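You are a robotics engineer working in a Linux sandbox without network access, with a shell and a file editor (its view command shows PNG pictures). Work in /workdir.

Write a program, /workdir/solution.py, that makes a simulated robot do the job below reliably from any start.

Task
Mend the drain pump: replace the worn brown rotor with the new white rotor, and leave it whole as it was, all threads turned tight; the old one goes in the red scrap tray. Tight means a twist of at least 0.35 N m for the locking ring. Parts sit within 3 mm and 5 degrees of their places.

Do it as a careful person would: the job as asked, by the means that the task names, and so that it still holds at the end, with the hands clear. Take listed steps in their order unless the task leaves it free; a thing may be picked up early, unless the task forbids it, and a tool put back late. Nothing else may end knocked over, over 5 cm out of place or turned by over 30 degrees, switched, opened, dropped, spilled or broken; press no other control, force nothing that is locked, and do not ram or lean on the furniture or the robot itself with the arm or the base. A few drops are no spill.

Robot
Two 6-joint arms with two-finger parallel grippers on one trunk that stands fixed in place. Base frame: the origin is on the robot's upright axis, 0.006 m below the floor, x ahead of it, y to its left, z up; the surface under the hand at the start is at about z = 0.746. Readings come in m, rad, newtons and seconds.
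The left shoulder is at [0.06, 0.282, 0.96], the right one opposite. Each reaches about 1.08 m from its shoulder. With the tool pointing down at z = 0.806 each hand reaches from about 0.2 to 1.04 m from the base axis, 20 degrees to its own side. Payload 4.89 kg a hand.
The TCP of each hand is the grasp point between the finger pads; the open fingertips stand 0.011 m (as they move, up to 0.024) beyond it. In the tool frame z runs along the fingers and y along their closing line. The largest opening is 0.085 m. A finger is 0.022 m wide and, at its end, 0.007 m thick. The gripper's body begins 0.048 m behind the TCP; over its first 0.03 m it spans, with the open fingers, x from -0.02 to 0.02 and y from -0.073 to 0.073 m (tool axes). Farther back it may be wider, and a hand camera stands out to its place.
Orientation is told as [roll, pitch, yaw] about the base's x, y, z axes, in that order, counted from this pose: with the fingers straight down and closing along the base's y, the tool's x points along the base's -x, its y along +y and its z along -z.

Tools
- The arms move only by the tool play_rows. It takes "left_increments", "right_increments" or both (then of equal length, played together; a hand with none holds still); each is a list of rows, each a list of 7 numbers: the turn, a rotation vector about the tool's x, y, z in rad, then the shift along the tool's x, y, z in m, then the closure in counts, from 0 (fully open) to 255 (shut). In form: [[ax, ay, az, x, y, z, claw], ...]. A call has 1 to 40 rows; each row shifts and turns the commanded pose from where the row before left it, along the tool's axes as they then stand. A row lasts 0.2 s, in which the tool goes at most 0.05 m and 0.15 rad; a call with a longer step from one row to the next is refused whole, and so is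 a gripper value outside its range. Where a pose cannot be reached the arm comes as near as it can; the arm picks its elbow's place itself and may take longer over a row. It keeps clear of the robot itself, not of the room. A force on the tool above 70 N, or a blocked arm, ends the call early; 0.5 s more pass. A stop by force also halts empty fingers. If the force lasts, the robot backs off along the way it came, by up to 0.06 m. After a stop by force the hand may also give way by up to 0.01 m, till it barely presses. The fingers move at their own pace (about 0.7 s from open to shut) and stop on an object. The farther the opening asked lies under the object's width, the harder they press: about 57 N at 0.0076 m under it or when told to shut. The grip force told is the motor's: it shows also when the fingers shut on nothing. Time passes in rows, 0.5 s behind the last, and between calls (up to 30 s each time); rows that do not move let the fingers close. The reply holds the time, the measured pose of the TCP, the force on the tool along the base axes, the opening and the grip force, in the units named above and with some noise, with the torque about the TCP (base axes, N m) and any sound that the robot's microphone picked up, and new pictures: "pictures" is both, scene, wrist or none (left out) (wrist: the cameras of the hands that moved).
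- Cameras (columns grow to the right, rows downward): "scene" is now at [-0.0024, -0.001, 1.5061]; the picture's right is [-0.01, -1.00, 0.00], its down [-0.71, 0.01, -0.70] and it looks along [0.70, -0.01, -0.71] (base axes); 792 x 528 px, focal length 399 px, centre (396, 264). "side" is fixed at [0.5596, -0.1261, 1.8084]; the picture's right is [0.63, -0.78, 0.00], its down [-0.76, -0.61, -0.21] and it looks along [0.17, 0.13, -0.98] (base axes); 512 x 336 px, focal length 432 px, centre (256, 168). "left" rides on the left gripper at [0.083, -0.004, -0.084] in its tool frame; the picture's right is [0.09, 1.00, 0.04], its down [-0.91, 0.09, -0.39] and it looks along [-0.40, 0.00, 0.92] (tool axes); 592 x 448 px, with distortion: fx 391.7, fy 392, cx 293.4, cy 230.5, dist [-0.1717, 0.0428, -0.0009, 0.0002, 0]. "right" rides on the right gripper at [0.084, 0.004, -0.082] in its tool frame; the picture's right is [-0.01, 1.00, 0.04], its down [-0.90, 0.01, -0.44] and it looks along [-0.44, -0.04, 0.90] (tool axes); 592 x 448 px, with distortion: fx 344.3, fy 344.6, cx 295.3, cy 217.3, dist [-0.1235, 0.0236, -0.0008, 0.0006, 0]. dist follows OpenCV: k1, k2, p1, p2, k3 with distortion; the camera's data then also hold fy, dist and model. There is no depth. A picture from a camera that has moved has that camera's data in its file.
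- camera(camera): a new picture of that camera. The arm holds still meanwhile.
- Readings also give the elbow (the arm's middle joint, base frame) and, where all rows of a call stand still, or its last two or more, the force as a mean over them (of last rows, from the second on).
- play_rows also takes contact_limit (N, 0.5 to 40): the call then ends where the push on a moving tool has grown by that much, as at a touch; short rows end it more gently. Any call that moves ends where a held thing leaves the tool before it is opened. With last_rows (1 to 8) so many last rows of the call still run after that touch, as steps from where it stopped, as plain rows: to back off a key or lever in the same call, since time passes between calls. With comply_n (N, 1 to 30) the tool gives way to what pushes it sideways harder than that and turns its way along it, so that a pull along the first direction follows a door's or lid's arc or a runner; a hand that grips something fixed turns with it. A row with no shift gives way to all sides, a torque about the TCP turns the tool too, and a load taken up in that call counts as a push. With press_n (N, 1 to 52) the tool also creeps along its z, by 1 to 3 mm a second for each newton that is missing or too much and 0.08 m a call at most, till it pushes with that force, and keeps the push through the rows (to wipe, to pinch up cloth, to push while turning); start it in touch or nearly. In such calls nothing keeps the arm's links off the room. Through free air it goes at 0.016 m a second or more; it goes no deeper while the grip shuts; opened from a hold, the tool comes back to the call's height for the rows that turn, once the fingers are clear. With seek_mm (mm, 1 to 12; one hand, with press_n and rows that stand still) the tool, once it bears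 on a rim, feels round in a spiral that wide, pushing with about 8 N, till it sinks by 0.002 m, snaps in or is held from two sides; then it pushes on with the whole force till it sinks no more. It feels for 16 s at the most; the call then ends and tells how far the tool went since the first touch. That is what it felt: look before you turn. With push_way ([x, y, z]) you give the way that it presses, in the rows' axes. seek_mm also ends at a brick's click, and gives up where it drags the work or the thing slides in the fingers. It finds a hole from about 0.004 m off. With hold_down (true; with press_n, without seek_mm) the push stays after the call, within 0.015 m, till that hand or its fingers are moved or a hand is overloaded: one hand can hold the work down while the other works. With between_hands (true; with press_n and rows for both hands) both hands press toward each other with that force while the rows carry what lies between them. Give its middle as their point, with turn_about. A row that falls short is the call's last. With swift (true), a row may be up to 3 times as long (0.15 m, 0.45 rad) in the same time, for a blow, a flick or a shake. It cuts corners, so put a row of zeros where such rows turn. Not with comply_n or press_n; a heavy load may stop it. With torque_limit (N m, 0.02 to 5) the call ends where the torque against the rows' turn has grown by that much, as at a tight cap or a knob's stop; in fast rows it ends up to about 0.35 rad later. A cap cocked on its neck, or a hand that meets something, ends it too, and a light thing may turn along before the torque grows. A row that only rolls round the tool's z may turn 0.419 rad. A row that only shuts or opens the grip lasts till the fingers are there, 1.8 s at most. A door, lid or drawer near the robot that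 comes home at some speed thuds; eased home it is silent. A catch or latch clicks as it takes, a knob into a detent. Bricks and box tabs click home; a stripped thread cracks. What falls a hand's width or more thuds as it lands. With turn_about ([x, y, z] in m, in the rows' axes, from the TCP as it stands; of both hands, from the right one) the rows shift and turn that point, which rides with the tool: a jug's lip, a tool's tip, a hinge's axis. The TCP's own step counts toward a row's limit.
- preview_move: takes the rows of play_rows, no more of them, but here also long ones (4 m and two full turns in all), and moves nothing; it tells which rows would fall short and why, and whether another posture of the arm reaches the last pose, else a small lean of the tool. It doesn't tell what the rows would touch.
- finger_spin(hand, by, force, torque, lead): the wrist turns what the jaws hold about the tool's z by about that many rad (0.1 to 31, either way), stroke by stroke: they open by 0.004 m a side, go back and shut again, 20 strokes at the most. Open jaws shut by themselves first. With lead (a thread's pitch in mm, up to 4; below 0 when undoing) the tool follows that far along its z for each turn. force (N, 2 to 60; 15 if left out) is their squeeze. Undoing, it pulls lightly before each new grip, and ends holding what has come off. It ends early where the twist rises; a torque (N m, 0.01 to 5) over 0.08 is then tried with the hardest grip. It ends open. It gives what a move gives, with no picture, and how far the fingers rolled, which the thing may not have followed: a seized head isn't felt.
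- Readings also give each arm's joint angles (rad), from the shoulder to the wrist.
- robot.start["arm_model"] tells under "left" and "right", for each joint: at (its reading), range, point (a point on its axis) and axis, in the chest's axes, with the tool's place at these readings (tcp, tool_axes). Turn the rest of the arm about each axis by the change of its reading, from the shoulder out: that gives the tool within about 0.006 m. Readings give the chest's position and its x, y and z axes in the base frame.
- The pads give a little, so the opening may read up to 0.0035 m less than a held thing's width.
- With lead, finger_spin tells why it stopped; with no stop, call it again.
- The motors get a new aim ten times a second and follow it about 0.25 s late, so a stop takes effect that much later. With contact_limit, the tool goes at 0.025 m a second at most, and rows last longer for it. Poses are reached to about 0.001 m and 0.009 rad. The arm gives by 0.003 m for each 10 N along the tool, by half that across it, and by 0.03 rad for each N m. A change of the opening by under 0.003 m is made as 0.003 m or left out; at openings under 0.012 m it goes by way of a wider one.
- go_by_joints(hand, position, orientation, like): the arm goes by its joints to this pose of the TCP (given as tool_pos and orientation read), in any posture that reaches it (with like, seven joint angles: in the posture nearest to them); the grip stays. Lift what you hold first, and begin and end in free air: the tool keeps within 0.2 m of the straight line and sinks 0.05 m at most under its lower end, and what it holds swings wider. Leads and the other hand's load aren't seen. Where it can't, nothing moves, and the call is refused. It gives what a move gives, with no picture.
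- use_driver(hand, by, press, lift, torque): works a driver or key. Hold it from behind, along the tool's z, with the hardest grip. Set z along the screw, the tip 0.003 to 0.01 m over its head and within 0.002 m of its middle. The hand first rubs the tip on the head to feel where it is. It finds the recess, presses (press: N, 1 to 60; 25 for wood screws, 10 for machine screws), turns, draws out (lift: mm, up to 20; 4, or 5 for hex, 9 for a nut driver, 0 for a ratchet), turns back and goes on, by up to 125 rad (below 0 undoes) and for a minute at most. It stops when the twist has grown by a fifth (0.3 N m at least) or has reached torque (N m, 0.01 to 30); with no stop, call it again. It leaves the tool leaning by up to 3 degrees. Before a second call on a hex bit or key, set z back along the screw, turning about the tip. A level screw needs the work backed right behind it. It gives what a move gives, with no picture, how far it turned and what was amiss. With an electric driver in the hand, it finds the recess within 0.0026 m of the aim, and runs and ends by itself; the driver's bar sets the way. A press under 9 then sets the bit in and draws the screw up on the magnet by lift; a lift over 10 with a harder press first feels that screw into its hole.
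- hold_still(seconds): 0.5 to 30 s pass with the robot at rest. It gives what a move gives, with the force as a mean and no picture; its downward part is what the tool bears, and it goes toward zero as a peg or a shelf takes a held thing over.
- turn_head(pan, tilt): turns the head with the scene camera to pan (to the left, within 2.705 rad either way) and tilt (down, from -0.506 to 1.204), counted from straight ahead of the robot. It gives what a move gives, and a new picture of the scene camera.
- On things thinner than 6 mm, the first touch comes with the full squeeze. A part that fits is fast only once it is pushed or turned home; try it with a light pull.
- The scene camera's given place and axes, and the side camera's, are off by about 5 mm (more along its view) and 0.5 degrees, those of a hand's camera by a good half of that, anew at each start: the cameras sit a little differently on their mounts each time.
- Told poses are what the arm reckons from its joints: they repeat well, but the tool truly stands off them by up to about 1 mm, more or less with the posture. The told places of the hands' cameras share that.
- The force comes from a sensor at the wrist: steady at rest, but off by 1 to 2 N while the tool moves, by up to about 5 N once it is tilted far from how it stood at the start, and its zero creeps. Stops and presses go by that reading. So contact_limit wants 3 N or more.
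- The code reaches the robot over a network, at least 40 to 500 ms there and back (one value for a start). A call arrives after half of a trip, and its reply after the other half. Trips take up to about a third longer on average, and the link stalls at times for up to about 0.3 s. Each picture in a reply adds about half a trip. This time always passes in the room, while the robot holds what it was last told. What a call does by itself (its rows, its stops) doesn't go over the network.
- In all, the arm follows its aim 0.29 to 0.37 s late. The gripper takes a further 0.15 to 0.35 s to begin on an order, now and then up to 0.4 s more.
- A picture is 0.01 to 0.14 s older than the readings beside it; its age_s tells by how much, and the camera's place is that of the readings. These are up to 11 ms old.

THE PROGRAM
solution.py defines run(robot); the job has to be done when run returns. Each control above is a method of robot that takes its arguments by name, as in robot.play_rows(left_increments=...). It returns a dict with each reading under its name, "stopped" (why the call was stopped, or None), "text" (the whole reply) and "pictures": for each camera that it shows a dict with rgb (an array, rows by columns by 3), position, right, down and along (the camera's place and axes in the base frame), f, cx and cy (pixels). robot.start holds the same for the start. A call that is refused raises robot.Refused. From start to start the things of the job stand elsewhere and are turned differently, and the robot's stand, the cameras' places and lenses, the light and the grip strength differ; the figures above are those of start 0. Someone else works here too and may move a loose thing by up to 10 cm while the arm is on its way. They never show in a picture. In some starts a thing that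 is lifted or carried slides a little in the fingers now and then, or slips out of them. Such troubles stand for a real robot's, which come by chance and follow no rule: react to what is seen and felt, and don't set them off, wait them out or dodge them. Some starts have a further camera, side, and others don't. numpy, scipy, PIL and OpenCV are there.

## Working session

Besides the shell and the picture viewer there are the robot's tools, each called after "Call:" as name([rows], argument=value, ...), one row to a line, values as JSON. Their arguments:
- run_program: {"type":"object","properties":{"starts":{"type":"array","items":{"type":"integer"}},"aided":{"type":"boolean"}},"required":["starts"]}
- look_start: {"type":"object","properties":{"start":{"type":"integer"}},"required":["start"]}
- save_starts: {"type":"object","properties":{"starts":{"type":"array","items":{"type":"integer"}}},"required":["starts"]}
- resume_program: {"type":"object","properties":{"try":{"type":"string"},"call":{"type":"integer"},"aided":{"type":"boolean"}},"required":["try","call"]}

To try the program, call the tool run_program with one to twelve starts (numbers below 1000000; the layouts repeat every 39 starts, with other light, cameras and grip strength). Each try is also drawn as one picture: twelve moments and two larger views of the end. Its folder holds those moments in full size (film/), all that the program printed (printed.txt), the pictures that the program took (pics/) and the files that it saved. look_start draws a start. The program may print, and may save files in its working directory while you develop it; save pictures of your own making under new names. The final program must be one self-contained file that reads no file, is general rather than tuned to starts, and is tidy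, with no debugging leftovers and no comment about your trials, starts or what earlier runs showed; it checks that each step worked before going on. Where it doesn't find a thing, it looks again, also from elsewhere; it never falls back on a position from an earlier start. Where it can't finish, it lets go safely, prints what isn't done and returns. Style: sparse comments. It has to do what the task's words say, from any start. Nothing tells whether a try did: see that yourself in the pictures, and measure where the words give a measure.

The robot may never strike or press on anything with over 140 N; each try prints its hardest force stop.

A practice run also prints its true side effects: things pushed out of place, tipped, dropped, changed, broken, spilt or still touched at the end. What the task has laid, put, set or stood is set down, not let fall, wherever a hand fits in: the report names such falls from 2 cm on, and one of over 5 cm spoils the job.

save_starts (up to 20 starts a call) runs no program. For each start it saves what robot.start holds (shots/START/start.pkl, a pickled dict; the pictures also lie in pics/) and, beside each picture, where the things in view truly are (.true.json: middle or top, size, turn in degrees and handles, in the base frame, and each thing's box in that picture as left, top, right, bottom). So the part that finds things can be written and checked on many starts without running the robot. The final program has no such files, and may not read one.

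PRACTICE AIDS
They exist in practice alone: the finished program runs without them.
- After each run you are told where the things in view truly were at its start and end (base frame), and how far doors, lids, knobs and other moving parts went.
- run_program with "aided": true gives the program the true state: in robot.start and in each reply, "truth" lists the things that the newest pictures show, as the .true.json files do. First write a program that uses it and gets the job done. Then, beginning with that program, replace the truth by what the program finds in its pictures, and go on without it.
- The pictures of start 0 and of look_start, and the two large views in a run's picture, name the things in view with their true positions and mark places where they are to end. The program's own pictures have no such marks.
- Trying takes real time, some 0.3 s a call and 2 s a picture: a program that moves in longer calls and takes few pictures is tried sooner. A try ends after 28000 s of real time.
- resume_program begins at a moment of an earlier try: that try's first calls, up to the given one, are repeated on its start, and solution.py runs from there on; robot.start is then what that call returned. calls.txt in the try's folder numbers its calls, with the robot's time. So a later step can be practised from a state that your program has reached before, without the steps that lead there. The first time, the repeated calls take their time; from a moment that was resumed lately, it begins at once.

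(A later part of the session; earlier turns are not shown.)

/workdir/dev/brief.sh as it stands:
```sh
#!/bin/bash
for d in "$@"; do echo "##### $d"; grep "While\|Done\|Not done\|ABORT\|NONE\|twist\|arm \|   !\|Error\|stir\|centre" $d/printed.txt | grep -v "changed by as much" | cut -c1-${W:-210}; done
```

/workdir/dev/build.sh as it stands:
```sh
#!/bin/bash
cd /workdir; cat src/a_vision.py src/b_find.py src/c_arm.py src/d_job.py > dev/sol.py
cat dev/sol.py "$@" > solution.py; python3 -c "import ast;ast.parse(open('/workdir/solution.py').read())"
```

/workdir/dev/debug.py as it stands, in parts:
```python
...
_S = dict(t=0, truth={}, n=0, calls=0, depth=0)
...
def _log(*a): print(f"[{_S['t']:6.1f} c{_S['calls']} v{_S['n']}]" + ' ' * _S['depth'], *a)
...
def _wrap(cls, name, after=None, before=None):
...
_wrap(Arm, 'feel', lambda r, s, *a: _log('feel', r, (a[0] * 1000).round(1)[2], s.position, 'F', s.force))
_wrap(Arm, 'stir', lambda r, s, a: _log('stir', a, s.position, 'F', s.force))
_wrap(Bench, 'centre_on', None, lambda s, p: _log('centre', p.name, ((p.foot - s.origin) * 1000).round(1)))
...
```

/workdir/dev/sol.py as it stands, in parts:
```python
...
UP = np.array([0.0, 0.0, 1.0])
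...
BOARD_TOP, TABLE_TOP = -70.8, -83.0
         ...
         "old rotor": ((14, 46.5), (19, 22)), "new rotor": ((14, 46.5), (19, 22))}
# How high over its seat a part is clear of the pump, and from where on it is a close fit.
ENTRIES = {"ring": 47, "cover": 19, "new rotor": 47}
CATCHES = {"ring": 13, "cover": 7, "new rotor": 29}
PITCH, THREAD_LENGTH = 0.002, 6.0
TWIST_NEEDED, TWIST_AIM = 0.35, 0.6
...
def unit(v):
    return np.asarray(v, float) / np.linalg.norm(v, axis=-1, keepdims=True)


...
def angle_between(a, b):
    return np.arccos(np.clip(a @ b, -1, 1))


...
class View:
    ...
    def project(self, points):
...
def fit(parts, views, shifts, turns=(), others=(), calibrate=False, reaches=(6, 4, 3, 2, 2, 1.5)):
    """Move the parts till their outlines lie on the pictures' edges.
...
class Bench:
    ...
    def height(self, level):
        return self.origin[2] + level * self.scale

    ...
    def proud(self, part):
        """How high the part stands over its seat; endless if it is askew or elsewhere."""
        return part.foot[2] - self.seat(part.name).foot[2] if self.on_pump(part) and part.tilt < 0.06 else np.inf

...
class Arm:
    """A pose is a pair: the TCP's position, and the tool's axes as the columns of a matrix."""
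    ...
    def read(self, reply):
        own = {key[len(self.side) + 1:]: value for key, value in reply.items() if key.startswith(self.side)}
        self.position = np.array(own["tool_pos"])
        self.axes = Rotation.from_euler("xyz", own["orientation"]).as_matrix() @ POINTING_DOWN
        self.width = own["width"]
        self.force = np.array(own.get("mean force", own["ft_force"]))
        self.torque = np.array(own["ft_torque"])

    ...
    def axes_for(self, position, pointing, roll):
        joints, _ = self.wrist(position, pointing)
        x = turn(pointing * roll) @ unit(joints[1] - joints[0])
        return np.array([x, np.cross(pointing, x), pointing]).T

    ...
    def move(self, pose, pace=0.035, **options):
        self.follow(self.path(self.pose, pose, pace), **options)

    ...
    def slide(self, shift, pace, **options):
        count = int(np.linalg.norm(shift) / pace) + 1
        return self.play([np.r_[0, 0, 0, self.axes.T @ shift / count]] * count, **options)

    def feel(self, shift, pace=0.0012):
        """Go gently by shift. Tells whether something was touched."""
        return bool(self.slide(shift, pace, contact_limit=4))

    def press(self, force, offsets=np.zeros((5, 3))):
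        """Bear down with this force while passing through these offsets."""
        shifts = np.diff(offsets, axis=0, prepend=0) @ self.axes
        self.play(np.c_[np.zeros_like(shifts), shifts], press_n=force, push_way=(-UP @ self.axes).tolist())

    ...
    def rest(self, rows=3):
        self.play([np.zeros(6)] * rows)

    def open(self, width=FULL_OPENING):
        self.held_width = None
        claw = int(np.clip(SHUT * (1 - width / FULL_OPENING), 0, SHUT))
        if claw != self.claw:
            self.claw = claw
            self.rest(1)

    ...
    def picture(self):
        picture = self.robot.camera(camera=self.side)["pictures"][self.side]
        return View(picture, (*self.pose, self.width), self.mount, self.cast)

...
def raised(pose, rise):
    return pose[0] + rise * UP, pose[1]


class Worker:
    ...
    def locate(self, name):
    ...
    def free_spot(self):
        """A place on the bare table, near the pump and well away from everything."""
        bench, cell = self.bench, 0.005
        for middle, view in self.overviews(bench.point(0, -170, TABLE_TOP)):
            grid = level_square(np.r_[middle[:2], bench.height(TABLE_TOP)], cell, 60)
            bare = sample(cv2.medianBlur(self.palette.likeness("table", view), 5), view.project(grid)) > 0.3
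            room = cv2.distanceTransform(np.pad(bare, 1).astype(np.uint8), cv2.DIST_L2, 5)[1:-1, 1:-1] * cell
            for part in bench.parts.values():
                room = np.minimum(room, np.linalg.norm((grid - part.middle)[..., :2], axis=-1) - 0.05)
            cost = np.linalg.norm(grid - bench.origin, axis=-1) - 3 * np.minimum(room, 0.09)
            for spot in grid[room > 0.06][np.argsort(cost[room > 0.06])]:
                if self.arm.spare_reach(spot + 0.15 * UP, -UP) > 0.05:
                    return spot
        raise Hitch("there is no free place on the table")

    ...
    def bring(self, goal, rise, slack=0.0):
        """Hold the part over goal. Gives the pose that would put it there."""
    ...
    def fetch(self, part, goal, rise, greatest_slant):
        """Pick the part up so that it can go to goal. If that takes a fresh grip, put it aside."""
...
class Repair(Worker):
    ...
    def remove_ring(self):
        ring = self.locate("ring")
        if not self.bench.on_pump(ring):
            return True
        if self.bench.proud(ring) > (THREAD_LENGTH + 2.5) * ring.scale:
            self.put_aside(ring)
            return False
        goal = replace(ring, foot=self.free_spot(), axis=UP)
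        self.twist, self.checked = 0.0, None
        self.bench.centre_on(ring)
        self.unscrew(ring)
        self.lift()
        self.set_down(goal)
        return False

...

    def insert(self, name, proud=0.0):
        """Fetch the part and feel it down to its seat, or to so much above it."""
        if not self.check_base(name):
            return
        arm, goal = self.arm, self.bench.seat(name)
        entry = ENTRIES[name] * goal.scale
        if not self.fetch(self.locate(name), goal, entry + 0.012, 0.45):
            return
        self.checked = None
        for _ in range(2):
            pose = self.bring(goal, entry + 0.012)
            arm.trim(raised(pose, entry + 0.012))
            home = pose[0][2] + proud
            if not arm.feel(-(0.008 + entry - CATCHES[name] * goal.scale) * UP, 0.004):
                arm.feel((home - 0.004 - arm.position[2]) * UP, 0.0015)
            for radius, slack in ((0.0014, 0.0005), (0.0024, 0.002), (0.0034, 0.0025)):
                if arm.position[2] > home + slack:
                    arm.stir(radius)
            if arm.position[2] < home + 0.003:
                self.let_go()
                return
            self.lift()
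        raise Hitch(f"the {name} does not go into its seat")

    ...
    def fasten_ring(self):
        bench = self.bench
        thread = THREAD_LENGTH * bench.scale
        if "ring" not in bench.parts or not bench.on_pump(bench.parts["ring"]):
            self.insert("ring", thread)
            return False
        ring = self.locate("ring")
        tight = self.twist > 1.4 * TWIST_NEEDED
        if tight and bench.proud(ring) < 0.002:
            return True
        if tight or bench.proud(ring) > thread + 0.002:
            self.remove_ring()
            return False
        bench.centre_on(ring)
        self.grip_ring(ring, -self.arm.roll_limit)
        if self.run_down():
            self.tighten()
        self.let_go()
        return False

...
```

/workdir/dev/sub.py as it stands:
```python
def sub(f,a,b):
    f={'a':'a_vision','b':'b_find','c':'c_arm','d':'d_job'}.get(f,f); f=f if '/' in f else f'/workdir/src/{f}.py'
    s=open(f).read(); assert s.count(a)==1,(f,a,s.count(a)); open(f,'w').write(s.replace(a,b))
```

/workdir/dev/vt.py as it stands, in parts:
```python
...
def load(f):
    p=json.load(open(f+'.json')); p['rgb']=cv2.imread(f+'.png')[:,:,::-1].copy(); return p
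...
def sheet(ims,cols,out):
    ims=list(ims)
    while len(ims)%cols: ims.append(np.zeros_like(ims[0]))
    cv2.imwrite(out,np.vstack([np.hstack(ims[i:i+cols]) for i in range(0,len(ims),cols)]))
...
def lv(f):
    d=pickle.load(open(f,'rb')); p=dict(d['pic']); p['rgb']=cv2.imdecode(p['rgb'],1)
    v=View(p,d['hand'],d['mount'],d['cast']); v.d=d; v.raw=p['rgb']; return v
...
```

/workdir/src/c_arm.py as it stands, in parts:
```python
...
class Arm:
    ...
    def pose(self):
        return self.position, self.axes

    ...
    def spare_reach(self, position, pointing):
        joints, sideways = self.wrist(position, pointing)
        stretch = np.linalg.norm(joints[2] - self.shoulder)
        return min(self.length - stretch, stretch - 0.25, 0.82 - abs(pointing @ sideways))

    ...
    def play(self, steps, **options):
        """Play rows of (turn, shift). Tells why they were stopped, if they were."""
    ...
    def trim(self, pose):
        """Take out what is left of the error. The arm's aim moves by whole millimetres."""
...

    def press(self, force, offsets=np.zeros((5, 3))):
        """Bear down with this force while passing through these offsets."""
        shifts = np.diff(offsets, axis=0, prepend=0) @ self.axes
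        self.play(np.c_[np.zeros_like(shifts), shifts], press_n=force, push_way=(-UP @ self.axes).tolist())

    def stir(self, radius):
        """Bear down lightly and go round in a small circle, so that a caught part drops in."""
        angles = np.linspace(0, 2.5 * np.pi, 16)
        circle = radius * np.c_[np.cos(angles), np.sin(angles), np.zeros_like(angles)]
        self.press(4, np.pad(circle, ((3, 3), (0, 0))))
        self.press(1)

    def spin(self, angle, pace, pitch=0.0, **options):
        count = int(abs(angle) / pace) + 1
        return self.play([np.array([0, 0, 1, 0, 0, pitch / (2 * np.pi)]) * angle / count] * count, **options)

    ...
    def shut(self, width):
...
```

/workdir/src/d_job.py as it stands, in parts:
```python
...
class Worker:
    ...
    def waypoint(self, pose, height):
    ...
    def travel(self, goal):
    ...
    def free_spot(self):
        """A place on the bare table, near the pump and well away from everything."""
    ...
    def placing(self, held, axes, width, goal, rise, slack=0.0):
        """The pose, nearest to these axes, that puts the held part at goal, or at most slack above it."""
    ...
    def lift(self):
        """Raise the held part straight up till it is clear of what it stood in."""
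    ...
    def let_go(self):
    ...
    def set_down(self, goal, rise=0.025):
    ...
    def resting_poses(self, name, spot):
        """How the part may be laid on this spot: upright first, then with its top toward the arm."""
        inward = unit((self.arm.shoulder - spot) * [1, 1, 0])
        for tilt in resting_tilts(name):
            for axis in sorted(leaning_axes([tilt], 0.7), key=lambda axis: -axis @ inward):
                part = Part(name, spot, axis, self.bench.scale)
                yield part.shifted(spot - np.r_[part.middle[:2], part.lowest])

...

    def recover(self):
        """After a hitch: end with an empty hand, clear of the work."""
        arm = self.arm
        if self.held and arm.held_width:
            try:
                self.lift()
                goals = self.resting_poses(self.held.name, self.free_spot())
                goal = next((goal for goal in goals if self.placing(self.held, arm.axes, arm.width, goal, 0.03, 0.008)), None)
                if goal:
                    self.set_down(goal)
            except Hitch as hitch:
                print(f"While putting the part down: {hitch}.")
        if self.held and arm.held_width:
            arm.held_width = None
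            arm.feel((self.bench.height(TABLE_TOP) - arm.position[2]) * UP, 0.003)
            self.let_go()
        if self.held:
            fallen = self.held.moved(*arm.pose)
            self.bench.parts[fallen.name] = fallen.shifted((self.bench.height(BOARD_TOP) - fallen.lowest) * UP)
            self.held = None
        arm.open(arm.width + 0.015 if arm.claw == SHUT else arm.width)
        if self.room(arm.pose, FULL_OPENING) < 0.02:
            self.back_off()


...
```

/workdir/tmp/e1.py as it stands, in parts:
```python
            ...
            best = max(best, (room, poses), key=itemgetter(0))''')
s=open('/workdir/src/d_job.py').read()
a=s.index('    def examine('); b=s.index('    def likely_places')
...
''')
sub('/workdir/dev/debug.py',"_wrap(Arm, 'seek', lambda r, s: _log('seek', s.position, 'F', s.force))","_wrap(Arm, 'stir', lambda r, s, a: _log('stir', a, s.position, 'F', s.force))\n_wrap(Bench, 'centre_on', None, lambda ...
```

Call:
run_program(starts=[36], aided=true)

```text
start 36: the program ran to its end; ended at 16 s after 72 calls; force stops 0; side effects: none; picture: runs/019_start36/film.png
truly, at the start (base frame, m): white rotor middle [0.647, -0.655, 0.792], turned 39.0 degrees; pump cover middle [0.592, -0.462, 0.857], turned -87.0 degrees; locking ring middle [0.592, -0.462, 0.841], turned -33.0 degrees; red scrap tray top [0.613, -0.281, 0.766], turned 92.0 degrees; pump motor middle [0.612, -0.472, 0.801], turned -87.0 degrees; pump work board middle [0.633, -0.46, 0.766], turned -87.0 degrees; long silver link middle [0.639, -0.004, 0.762], turned 137.0 degrees
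truly, at the end (base frame, m): white rotor middle [0.647, -0.655, 0.792], turned 39.0 degrees; pump cover middle [0.592, -0.462, 0.857], turned -87.0 degrees; locking ring middle [0.592, -0.462, 0.841], turned -33.0 degrees; red scrap tray top [0.613, -0.281, 0.766], turned 92.0 degrees; pump motor middle [0.612, -0.472, 0.801], turned -87.0 degrees; pump work board middle [0.633, -0.46, 0.766], turned -87.0 degrees; long silver link middle [0.639, -0.004, 0.762], turned 137.0 degrees
head 0.0 z 0.77 lean -0.7: d0.14 s0.19 h0.18B | d0.14 s0.19 h0.18B | d0.12 s0.17 h0.16B | d0.14 s0.19 h0.18B |
head 0.0 z 0.77 lean 0: d0.26 s0.13 h0.12B | d0.26 s0.13 h0.12B | d0.26 s0.13 h0.12B | d0.26 s0.13 h0.12B |
head 0.0 z 0.77 lean 0.7: d0.40 s0.14 h0.12B | d0.40 s0.14 h0.12B | d0.40 s0.14 h0.12B | d0.40 s0.14 h0.12B |
head 0.0 z 0.9 lean -0.7: none | d0.12 s0.24 h0.16B | none | d0.12 s0.24 h0.16B |
head 0.0 z 0.9 lean 0: d0.20 s0.19 h0.05B | d0.20 s0.19 h0.05B | d0.20 s0.19 h0.05B | d0.20 s0.19 h0.05B |
head 0.0 z 0.9 lean 0.7: d0.40 s0.14 h0.12B | d0.40 s0.14 h0.12B | d0.40 s0.14 h0.12B | d0.40 s0.14 h0.12B |
head 0.0 z 1.05 lean -0.7: d0.70 s0.84 h0.77 | d0.70 s0.84 h0.77 | pre | d0.70 s0.84 h0.77 |
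head 0.0 z 1.05 lean 0: d0.20 s0.34 h0.05B | d0.20 s0.34 h0.05B | d0.20 s0.34 h0.05B | d0.20 s0.34 h0.05B |
head 0.0 z 1.05 lean 0.7: d0.34 s0.23 h0.04B | d0.34 s0.23 h0.04B | d0.34 s0.23 h0.04B | d0.34 s0.23 h0.04B |
head 0.8 z 0.77 lean -0.7: pre | pre | pre | pre |
head 0.8 z 0.77 lean 0: pre | pre | pre | pre |
head 0.8 z 0.77 lean 0.7: pre | pre | pre | pre |
head 0.8 z 0.9 lean -0.7: pre | pre | pre | pre |
head 0.8 z 0.9 lean 0: pre | pre | pre | pre |
head 0.8 z 0.9 lean 0.7: pre | pre | pre | pre |
head 0.8 z 1.05 lean -0.7: pre | pre | pre | pre |
head 0.8 z 1.05 lean 0: pre | pre | pre | pre |
head 0.8 z 1.05 lean 0.7: pre | pre | pre | pre |
```

```bash
cd /workdir && grep "feel" runs/018_start3/printed.txt | sed -n '10,13p' | cut -c1-120; cat > tmp/exp5.py <<'E'
np.set_printoptions(suppress=True, precision=1)
def run(robot):
    a=Arm.__new__(Arm); a.robot,a.side,a.claw,a.held_width=robot,'right',255,None; a.read(robot.start)
    top=a.position.copy(); home=0.8617
    def cross(r,f,ang=0):
        s=np.r_[0:r,r:-r:-1,-r:0]*0.001
        u=np.array([np.cos(ang),np.sin(ang),0]); v=np.cross(UP,u)
        a.press(f,np.pad(np.vstack([np.outer(s,u),np.outer(s,v)]),((3,2),(0,0)))); a.press(1)
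    def z(): return round((a.position[2]-home)*1000,1)
    for f in (4,2.5):
      for off in ([0,0],[1,0],[-1,1],[0,-1],[2,0],[-2,-1],[1,2],[0,-3]):
        a.slide((top[2]-a.position[2])*UP,0.004); a.slide(top+np.r_[off,0]*.001-a.position,0.002)
        a.feel(-0.016*UP,0.0015); out=[z()]
        for r,ang in ((2,0),(3,np.pi/4),(4,0)):
            if z()>1: cross(r,f,ang); out.append(z())
        t={t['name']:t.get('centre') for t in robot.camera(camera='right')['truth']}
        print(f,off,out,t.get('pump work board'),t.get('white rotor'))
E
dev/build.sh tmp/exp5.py
```

```text
[ 354.6 c173 v57] feel False -20.2 [ 0.7962 -0.0215  0.8725] F [-0.3 -0.6 -0.1]
[ 357.2 c174 v57] feel True -15.0 [ 0.7963 -0.0213  0.8644] F [-0.1 -0.8  0.5]
[ 423.6 c204 v65] feel False -42.6 [ 0.7961 -0.0219  0.8549] F [-0.1 -0.5 -0.1]
[ 425.9 c205 v65] feel True -15.8 [ 0.7957 -0.022   0.8443] F [-0.7  0.3 -0.6]
```

Call:
resume_program(try="018_start3", call=173, aided=true)

```text
start 3: the program ran to its end; ended at 847 s after 160 calls; force stops 0; side effects: pump cover is still touched; picture: runs/020_start3/film.png
truly, at the start (base frame, m): white rotor middle [0.905, -0.15, 0.775], turned -173.0 degrees; pump cover middle [0.796, -0.021, 0.84], turned -41.0 degrees; locking ring middle [0.796, -0.021, 0.825], turned -173.0 degrees; worn brown rotor middle [0.796, -0.021, 0.806], turned -41.0 degrees; red scrap tray top [0.678, 0.081, 0.749], turned -40.0 degrees; long silver link middle [0.571, 0.31, 0.745], turned -88.0 degrees; red scrap tray middle [0.678, 0.081, 0.758], turned -40.0 degrees; pump motor middle [0.817, -0.014, 0.784], turned -41.0 degrees; pump work board middle [0.823, 0.01, 0.749], turned -41.0 degrees; drain pump leaflet middle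 [0.948, 0.254, 0.865], turned -42.0 degrees
truly, at the end (base frame, m): white rotor middle [0.796, -0.023, 0.806], turned -169.0 degrees; pump cover middle [0.797, -0.024, 0.842], turned -43.0 degrees; locking ring middle [0.683, -0.137, 0.741], turned 56.0 degrees; worn brown rotor middle [0.676, 0.079, 0.779], turned -43.0 degrees; red scrap tray top [0.678, 0.081, 0.749], turned -40.0 degrees; pump motor middle [0.817, -0.014, 0.784], turned -41.0 degrees; pump work board middle [0.823, 0.009, 0.749], turned -41.0 degrees; red scrap tray middle [0.678, 0.081, 0.758], turned -40.0 degrees; drain pump leaflet middle [0.948, 0.254, 0.865], turned -42.0 degrees; long silver link middle [0.571, 0.31, 0.745], turned -88.0 degrees
4 [0, 0] [np.float64(2.6), np.float64(2.5), np.float64(2.3), np.float64(2.3)] [0.824, 0.01, 0.749] [0.797, -0.021, 0.806]
4 [1, 0] [np.float64(3.1), np.float64(2.3), np.float64(2.2), np.float64(-0.1)] [0.824, 0.01, 0.749] [0.797, -0.021, 0.806]
4 [-1, 1] [np.float64(2.7), np.float64(2.5), np.float64(2.4), np.float64(2.5)] [0.824, 0.01, 0.749] [0.796, -0.021, 0.806]
4 [0, -1] [np.float64(2.7), np.float64(2.3), np.float64(2.3), np.float64(2.3)] [0.824, 0.01, 0.749] [0.796, -0.021, 0.806]
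4 [2, 0] [np.float64(5.9), np.float64(5.9), np.float64(6.1), np.float64(2.2)] [0.824, 0.01, 0.749] [0.797, -0.021, 0.806]
4 [-2, -1] [np.float64(6.1), np.float64(5.9), np.float64(2.7), np.float64(2.6)] [0.823, 0.01, 0.749] [0.796, -0.022, 0.806]
4 [1, 2] [np.float64(5.8), np.float64(6.0), np.float64(5.9), np.float64(6.1)] [0.823, 0.01, 0.749] [0.795, -0.022, 0.806]
4 [0, -3] [np.float64(5.9), np.float64(2.9), np.float64(2.8), np.float64(2.7)] [0.823, 0.01, 0.749] [0.795, -0.022, 0.806]
2.5 [0, 0] [np.float64(2.7), np.float64(2.3), np.float64(2.4), np.float64(2.6)] [0.823, 0.01, 0.749] [0.796, -0.022, 0.806]
2.5 [1, 0] [np.float64(6.0), np.float64(2.6), np.float64(2.4), np.float64(2.3)] [0.823, 0.01, 0.749] [0.796, -0.021, 0.806]
2.5 [-1, 1] [np.float64(2.8), np.float64(2.7), np.float64(2.6), np.float64(2.8)] [0.823, 0.01, 0.749] [0.796, -0.021, 0.806]
2.5 [0, -1] [np.float64(2.6), np.float64(2.4), np.float64(2.4), np.float64(2.3)] [0.823, 0.01, 0.749] [0.796, -0.022, 0.806]
2.5 [2, 0] [np.float64(5.9), np.float64(6.1), np.float64(6.0), np.float64(2.7)] [0.823, 0.01, 0.749] [0.796, -0.021, 0.806]
2.5 [-2, -1] [np.float64(6.0), np.float64(2.6), np.float64(2.6), np.float64(2.5)] [0.823, 0.01, 0.749] [0.795, -0.022, 0.806]
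2.5 [1, 2] [np.float64(5.9), np.float64(6.0), np.float64(6.0), np.float64(6.0)] [0.823, 0.01, 0.749] [0.795, -0.022, 0.806]
2.5 [0, -3] [np.float64(6.1), np.float64(6.1), np.float64(2.4), np.float64(2.5)] [0.823, 0.009, 0.749] [0.796, -0.023, 0.806]
```

```bash
cd /workdir/dev; grep -h "extra ('cover', False\|extra ('old rotor', True" ../runs/01[0-3]*/printed.txt -H | cut -c1-90; ./py - <<'E'
from vt import *
import glob
c=[]
for f in sorted(glob.glob('/workdir/runs/01[0-4]*/v*.pkl')):
    d=pickle.load(open(f,'rb')); t=d['truth'].get('pump cover')
    if not t or 'cast' not in d or (d['state']['held']): continue
    w=np.array(t['centre'])-d['pic']['position']
    if t['centre'][2]<0.8 and np.linalg.norm(w)<0.26: c.append((np.degrees(angle_between(unit(w),-UP))+t['tilt'],np.linalg.norm(w),f,t))
c.sort(key=lambda e:-e[0]); ims=[]
for a,dist,f,t in c[:8]:
    print(round(a),round(dist,2),f,t['tilt']); v=lv(f); p=v.project(np.array(t['centre'])).astype(int)
    im=cv2.copyMakeBorder(v.raw[:,:,::-1],200,200,200,200,0)[p[1]+120:p[1]+280,p[0]+120:p[0]+280]
    ims.append(cv2.resize(im,(440,440),interpolation=cv2.INTER_CUBIC))
sheet(ims,4,'/workdir/tmp/o.png')
E
```

```text
72 0.24 /workdir/runs/013_start0/v049.pkl 0Traceback (most recent call last):
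  File "<stdin>", line 13, in <module>
cv2.error: OpenCV(4.12.0) /io/opencv/modules/imgproc/src/resize.cpp:4208: error: (-215:Assertion failed) !ssize.empty() in function 'resize'
```

View /workdir/tmp/o.png

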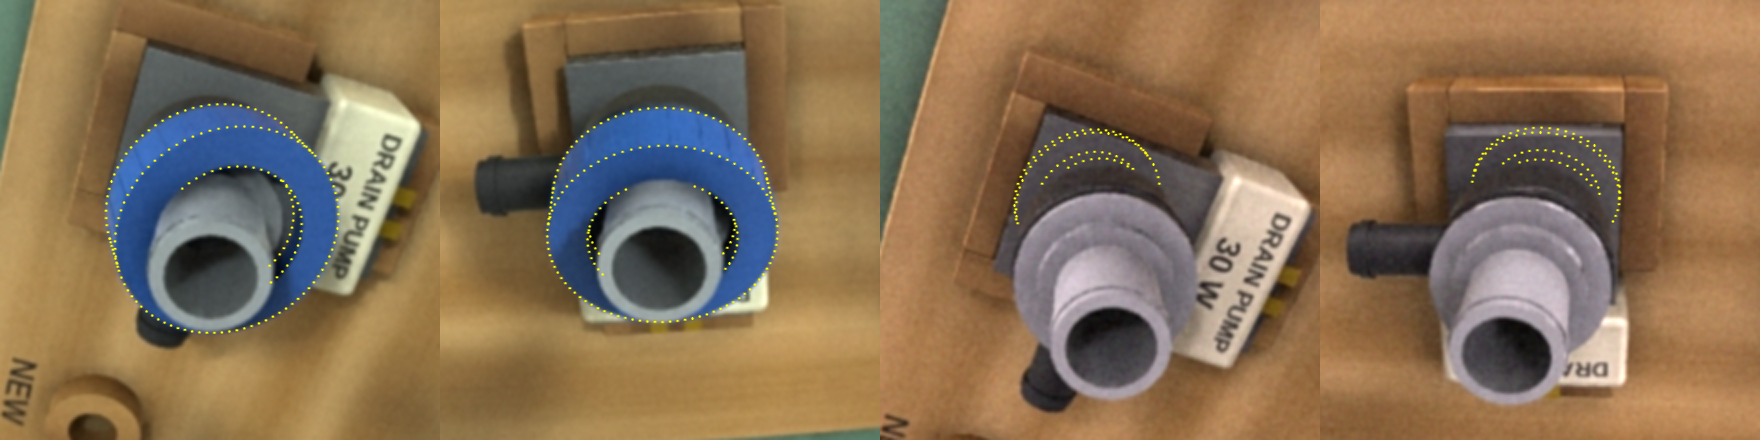

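```bash
cd /workdir && cat > tmp/exp6.py <<'E'
np.set_printoptions(suppress=True, precision=1)
import pickle
def run(robot):
    class R: start=pickle.load(open('/workdir/shots/3/start.pkl','rb'))
    a=Arm.__new__(Arm); a.robot,a.side,a.claw,a.held_width=robot,'right',255,None; a.read(robot.start)
    l=Arm(R,'left'); l.robot=robot; l.read(robot.start)
    top=a.position.copy(); home=0.8617
    target=np.array([0.796,-0.021,0.828]); d=unit([0.5,-0.85,0]); pt=np.cos(0.5)*d-np.sin(0.5)*UP
    x=unit(-UP-(-UP@pt)*pt); ax=np.array([x,np.cross(pt,x),pt]).T
    pos=target-ax@(l.eye+0.2*l.gaze)
    l.move((pos-0.08*d+0.1*UP,ax)); l.move((pos,ax),0.015)
    def pic(n):
        v=l.picture(); p=v.project(target).astype(int); im=v.rgb[p[1]-60:p[1]+40,p[0]-70:p[0]+70,::-1]
        return cv2.resize(im,None,fx=4.5,fy=4.5,interpolation=cv2.INTER_CUBIC)
    ims=[pic(0)]
    def z(): return float(round((a.position[2]-home)*1000,1))
    a.feel(-0.016*UP,0.0015); print(z()); ims.append(pic(1))
    a.open(a.width+0.01); a.rest(); ims.append(pic(2))
    print([(t['centre'],t['tilt']) for t in robot.camera(camera='right')['truth'] if t['name']=='pump cover'])
    cv2.imwrite('side.png',np.hstack(ims))
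E
dev/build.sh tmp/exp6.py
```

```text
(no output)
```

Call:
resume_program(try="018_start3", call=173, aided=true)

```text
start 3: the program ran to its end; ended at 371 s after 9 calls; force stops 0; side effects: the hand isn't clear of pump cover; picture: runs/021_start3/film.png
truly, at the start (base frame, m): white rotor middle [0.905, -0.15, 0.775], turned -173.0 degrees; pump cover middle [0.796, -0.021, 0.84], turned -41.0 degrees; locking ring middle [0.796, -0.021, 0.825], turned -173.0 degrees; worn brown rotor middle [0.796, -0.021, 0.806], turned -41.0 degrees; red scrap tray top [0.678, 0.081, 0.749], turned -40.0 degrees; long silver link middle [0.571, 0.31, 0.745], turned -88.0 degrees; red scrap tray middle [0.678, 0.081, 0.758], turned -40.0 degrees; pump motor middle [0.817, -0.014, 0.784], turned -41.0 degrees; pump work board middle [0.823, 0.01, 0.749], turned -41.0 degrees; drain pump leaflet middle [0.948, 0.254, 0.865], turned -42.0 degrees
truly, at the end (base frame, m): pump cover middle [0.797, -0.022, 0.84], turned -42.0 degrees; locking ring middle [0.683, -0.137, 0.741], turned 56.0 degrees; worn brown rotor middle [0.677, 0.079, 0.779], turned -43.0 degrees; red scrap tray top [0.679, 0.081, 0.749], turned -40.0 degrees; pump motor middle [0.817, -0.013, 0.784], turned -40.0 degrees; pump work board middle [0.824, 0.01, 0.749], turned -41.0 degrees; red scrap tray middle [0.679, 0.081, 0.758], turned -40.0 degrees; drain pump leaflet middle [0.948, 0.254, 0.865], turned -42.0 degrees; long silver link middle [0.571, 0.31, 0.745], turned -88.0 degrees
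2.5
[([0.797, -0.022, 0.84], 0)]
[ WARN:0@22.783] global loadsave.cpp:1063 imwrite_ Unsupported depth image for selected encoder is fallbacked to CV_8U.
```

View /workdir/runs/021_start3/side.png

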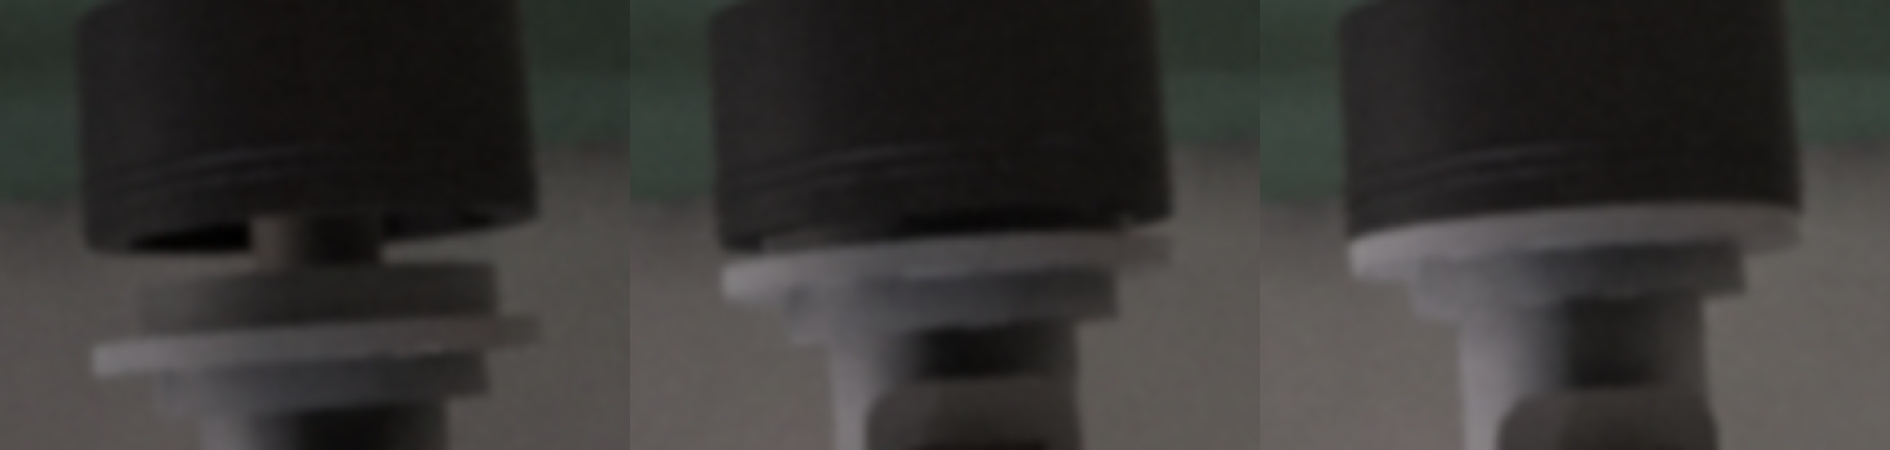

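```bash
cd /workdir/dev && ./py - <<'E'
from sub import sub
s=open('/workdir/src/c_arm.py').read()
a=s.index('    def press('); b=s.index('    def spin(')
sub('c',s[a:b],'''    def press(self, force):
        self.play([np.zeros(6)] * 5, press_n=force, push_way=(-UP @ self.axes).tolist())

    def tap_in(self, height):
        """Tap about, a millimetre at a time, till the hand sinks below this height."""
        offsets = sorted(np.mgrid[-2:3, -2:3, :1].reshape(3, -1).T, key=np.linalg.norm)[:13]
        for step in 0.001 * np.diff(offsets, axis=0, prepend=0):
            if step.any():
                self.slide(0.002 * UP, 0.003)
                self.slide(step, 0.003)
            self.press(6)
            sunk = self.position[2] < height
            self.press(1)
            if sunk:
                return True
        return False

''')
sub('c','''        return min(self.length - stretch, stretch - 0.25, 0.82 - abs(pointing @ sideways))''','''        ahead = (np.array([joints[2], position]) - self.shoulder) @ np.cross(sideways, UP)
        return min(self.length - stretch, stretch - 0.17, *(ahead - [0.08, 0.15]), 0.82 - abs(pointing @ sideways))''')
sub('d','''            for radius, slack in ((0.0014, 0.0005), (0.0024, 0.002), (0.0034, 0.0025)):
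                if arm.position[2] > home + slack:
                    arm.stir(radius)
            if arm.position[2] < home + 0.003:
''','''            if arm.tap_in(pose[0][2] + inside):
''')
sub('d','''            home = pose[0][2] + proud
            if not arm.feel(-(0.008 + entry - CATCHES[name] * goal.scale) * UP, 0.004):
                arm.feel((home - 0.004 - arm.position[2]) * UP, 0.0015)
''','''            if not arm.feel((snug + 0.004 - clear) * UP, 0.004):
                arm.feel((pose[0][2] - arm.position[2]) * UP, 0.0015)
''')
sub('d','''        entry = ENTRIES[name] * goal.scale
        if not self.fetch(self.locate(name), goal, entry + 0.012, 0.45):''','''        clear, snug, inside = np.array(ENTRIES[name]) * goal.scale
        if not self.fetch(self.locate(name), goal, clear, 0.45):''')
sub('d','''            pose = self.bring(goal, entry + 0.012)
            arm.trim(raised(pose, entry + 0.012))''','''            pose = self.bring(goal, clear)
            arm.trim(raised(pose, clear))''')
sub('d','''    def insert(self, name, proud=0.0):
        """Fetch the part and feel it down to its seat, or to so much above it."""''','''    def insert(self, name):
        """Fetch the part and feel it down into its place on the pump."""''')
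sub('d','self.insert("ring", thread)','self.insert("ring")')
sub('d','''        thread = THREAD_LENGTH * bench.scale
''','')
sub('d','bench.proud(ring) > thread + 0.002','bench.proud(ring) > (THREAD_LENGTH + 2.5) * ring.scale')
sub('a','''# How high over its seat a part is clear of the pump, and from where on it is a close fit.
ENTRIES = {"ring": 47, "cover": 19, "new rotor": 47}
CATCHES = {"ring": 13, "cover": 7, "new rotor": 29}
''','''# How high over its seat a part is clear of the pump, becomes a close fit, and may be let go.
ENTRIES = {"ring": (59, 13, 8), "cover": (31, 7, 4.2), "new rotor": (59, 29, 4)}
''')
sub('d','''                if self.arm.spare_reach(spot + 0.15 * UP, -UP) > 0.05:''','''                if all(self.arm.spare_reach(spot + rise * UP, -UP) > 0.05 for rise in (0.02, 0.15)):''')
sub('/workdir/dev/debug.py',"_wrap(Arm, 'stir', lambda r, s, a: _log('stir', a, s.position, 'F', s.force))","_wrap(Arm, 'tap_in', lambda r, s, h: _log('tap_in', r, round((s.position[2] - h) * 1000, 1), 'calls', _S['calls'] - _S['c0']), lambda s, h: _S.update(c0=_S['calls']))")
E
sed -i 's/stir/tap_in/' brief.sh
cat > ../tmp/exp7.py <<'E'
def run(robot):
    a=Arm.__new__(Arm); a.robot,a.side,a.claw,a.held_width=robot,'right',255,None; a.read(robot.start)
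    top=a.position.copy(); home=0.8617
    def z(): return float(round((a.position[2]-home)*1000,1))
    for off in ([0,0],[1,0],[-1,1],[0,-1],[2,0],[-2,-1],[1,2],[0,-2],[-1,0],[0,1],[1,1],[1,-1],[0,0]):
        a.slide((top[2]-a.position[2])*UP,0.004); a.slide(top+np.r_[off,0]*.001-a.position,0.002)
        a.feel(-0.016*UP,0.0015); out=[z()]; p=a.position
        out+=[a.tap_in(home+0.0042),z(),((a.position-p)*1000).round(1)[:2]]
        w=a.width; a.open(w+0.02)
        t={t['name']:(t.get('centre'),t.get('tilt')) for t in robot.camera(camera='right')['truth']}
        print(off,out,t.get('pump cover'),t.get('pump motor'))
        a.trim((np.r_[top[:2],home],a.axes)); a.shut(w)
E
./build.sh tmp/exp7.py
```

```text
(no output)
```

Call:
resume_program(try="018_start3", call=173, aided=true)

```text
start 3: the program crashed; ended at 365 s after 7 calls; force stops 0; side effects: the hand isn't clear of pump cover; picture: runs/022_start3/film.png
truly, at the start (base frame, m): white rotor middle [0.905, -0.15, 0.775], turned -173.0 degrees; pump cover middle [0.796, -0.021, 0.84], turned -41.0 degrees; locking ring middle [0.796, -0.021, 0.825], turned -173.0 degrees; worn brown rotor middle [0.796, -0.021, 0.806], turned -41.0 degrees; red scrap tray top [0.678, 0.081, 0.749], turned -40.0 degrees; long silver link middle [0.571, 0.31, 0.745], turned -88.0 degrees; red scrap tray middle [0.678, 0.081, 0.758], turned -40.0 degrees; pump motor middle [0.817, -0.014, 0.784], turned -41.0 degrees; pump work board middle [0.823, 0.01, 0.749], turned -41.0 degrees; drain pump leaflet middle [0.948, 0.254, 0.865], turned -42.0 degrees
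truly, at the end (base frame, m): pump cover middle [0.797, -0.022, 0.84], turned -40.0 degrees; locking ring middle [0.683, -0.137, 0.741], turned 56.0 degrees; worn brown rotor middle [0.677, 0.079, 0.779], turned -43.0 degrees; red scrap tray top [0.679, 0.081, 0.749], turned -40.0 degrees; pump motor middle [0.817, -0.013, 0.784], turned -40.0 degrees; pump work board middle [0.824, 0.01, 0.749], turned -41.0 degrees; red scrap tray middle [0.679, 0.081, 0.758], turned -40.0 degrees; drain pump leaflet middle [0.948, 0.254, 0.865], turned -42.0 degrees; long silver link middle [0.571, 0.31, 0.745], turned -88.0 degrees
[0, 0] [2.6, True, 2.4, array([0.2, 0.1])] ([0.797, -0.022, 0.84], 0) ([0.817, -0.013, 0.784], 0)
Traceback (most recent call last):
  File "solution.py", line 1524, in run
    a.trim((np.r_[top[:2],home],a.axes)); a.shut(w)
    ~~~~~~^^^^^^^^^^^^^^^^^^^^^^^^^^^^^^
  File "solution.py", line 761, in trim
    self.move((self.position + shift, turn(twist) @ self.axes), 0.005)
    ~~~~~~~~~^^^^^^^^^^^^^^^^^^^^^^^^^^^^^^^^^^^^^^^^^^^^^^^^^^^^^^^^^
  File "solution.py", line 752, in move
    self.follow(self.path(self.pose, pose, pace), **options)
                ~~~~~~~~~^^^^^^^^^^^^^^^^^^^^^^^
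  File "solution.py", line 716, in path
    rolls = self.roll(*start), self.roll(*goal)
            ~~~~~~~~~^^^^^^^^
  File "solution.py", line 701, in roll
    unrolled = self.axes_for(position, axes[:, 2], 0)
  File "solution.py", line 696, in axes_for
    joints, _ = self.wrist(position, pointing)
                ~~~~~~~~~~^^^^^^^^^^^^^^^^^^^^
  File "solution.py", line 688, in wrist
    outer = position - self.hand_length * pointing
                       ^^^^^^^^^^^^^^^^
AttributeError: 'Arm' object has no attribute 'hand_length'
```

```bash
cd /workdir/dev && sed -i "s/a.trim((np.r_\[top\[:2\],home\],a.axes)); a.shut(w)/a.slide(np.r_[top[:2],home]-a.position,0.002); a.shut(w)/" ../tmp/exp7.py && ./build.sh tmp/exp7.py
```

```text
(no output)
```

Call:
resume_program(try="018_start3", call=173, aided=true)

```text
start 3: the program ran to its end; ended at 737 s after 257 calls; force stops 0; side effects: pump cover is still touched; picture: runs/023_start3/film.png
truly, at the start (base frame, m): white rotor middle [0.905, -0.15, 0.775], turned -173.0 degrees; pump cover middle [0.796, -0.021, 0.84], turned -41.0 degrees; locking ring middle [0.796, -0.021, 0.825], turned -173.0 degrees; worn brown rotor middle [0.796, -0.021, 0.806], turned -41.0 degrees; red scrap tray top [0.678, 0.081, 0.749], turned -40.0 degrees; long silver link middle [0.571, 0.31, 0.745], turned -88.0 degrees; red scrap tray middle [0.678, 0.081, 0.758], turned -40.0 degrees; pump motor middle [0.817, -0.014, 0.784], turned -41.0 degrees; pump work board middle [0.823, 0.01, 0.749], turned -41.0 degrees; drain pump leaflet middle [0.948, 0.254, 0.865], turned -42.0 degrees
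truly, at the end (base frame, m): pump cover middle [0.798, -0.021, 0.84], turned -43.0 degrees; locking ring middle [0.683, -0.137, 0.741], turned 56.0 degrees; worn brown rotor middle [0.677, 0.079, 0.779], turned -43.0 degrees; red scrap tray top [0.679, 0.081, 0.749], turned -40.0 degrees; pump motor middle [0.818, -0.013, 0.784], turned -40.0 degrees; pump work board middle [0.824, 0.01, 0.749], turned -41.0 degrees; red scrap tray middle [0.679, 0.081, 0.758], turned -40.0 degrees; drain pump leaflet middle [0.948, 0.254, 0.865], turned -42.0 degrees; long silver link middle [0.571, 0.31, 0.745], turned -88.0 degrees
[0, 0] [2.6, True, 2.4, array([0.2, 0.1])] ([0.797, -0.022, 0.84], 0) ([0.817, -0.013, 0.784], 0)
[1, 0] [3.0, True, 3.0, array([0.2, 0.4])] ([0.797, -0.021, 0.84], 0) ([0.817, -0.013, 0.784], 0)
[-1, 1] [6.8, True, 3.4, array([-0.8, -0.4])] ([0.796, -0.021, 0.84], 0) ([0.817, -0.013, 0.784], 0)
[0, -1] [3.1, True, 3.5, array([-0.1, -0.9])] ([0.797, -0.022, 0.84], 0) ([0.817, -0.013, 0.784], 0)
[2, 0] [6.4, True, -0.1, array([-2.1,  0.2])] ([0.797, -0.022, 0.84], 0) ([0.817, -0.013, 0.784], 0)
[-2, -1] [6.6, False, 6.1, array([ 2.1, -0.1])] ([0.797, -0.021, 0.84], 0) ([0.817, -0.013, 0.784], 0)
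[1, 2] [6.3, False, 6.1, array([2.7, 0.1])] ([0.798, -0.021, 0.84], 0) ([0.818, -0.013, 0.784], 0)
[0, -2] [3.2, True, 3.1, array([-0.4,  0.6])] ([0.797, -0.022, 0.84], 0) ([0.818, -0.013, 0.784], 0)
[-1, 0] [3.4, True, 3.3, array([-0.1,  0.1])] ([0.797, -0.021, 0.84], 0) ([0.818, -0.013, 0.784], 0)
[0, 1] [2.7, True, 2.7, array([-0.4,  0. ])] ([0.796, -0.021, 0.84], 0) ([0.818, -0.013, 0.784], 0)
[1, 1] [6.3, True, 3.0, array([-0.9, -0.5])] ([0.797, -0.021, 0.84], 0) ([0.818, -0.013, 0.784], 0)
[1, -1] [3.5, True, 3.5, array([0.1, 0.1])] ([0.797, -0.022, 0.84], 0) ([0.818, -0.013, 0.784], 0)
[0, 0] [0.6, True, 0.6, array([0.1, 0. ])] ([0.797, -0.021, 0.84], 0) ([0.818, -0.013, 0.784], 0)
```

```bash
cd /workdir/dev && ./py - <<'E'
from sub import sub
s=open('/workdir/src/d_job.py').read()
a=s.index('    def recover('); b=s.index('        if self.held:\n            fallen')
sub('d',s[a:b],'''    def unload(self):
        """Take the held part to the free table and, if it can be done, set it down properly."""
        arm = self.arm
        self.lift()
        spot = self.free_spot()
        self.travel(self.waypoint((spot, arm.axes_for(spot, -UP, 0)), spot[2] + 0.12))
        for goal in self.resting_poses(self.held.name, spot):
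            if self.placing(self.held, arm.axes, arm.width, goal, 0.03, 0.008):
                self.set_down(goal)
                return

    def recover(self):
        """After a hitch: end with an empty hand, clear of the work."""
        arm = self.arm
        if self.held and arm.held_width:
            with suppress(Hitch):
                self.unload()
        if self.held and arm.held_width:
            with suppress(Hitch):
                arm.feel((self.bench.height(TABLE_TOP) - arm.position[2]) * UP, 0.003)
            self.let_go()
''')
E
./build.sh dev/debug.py; rm -rf ../runs/00[4-9]_* ../runs/01[0-2]_*/v*.pkl
```

```text
(no output)
```

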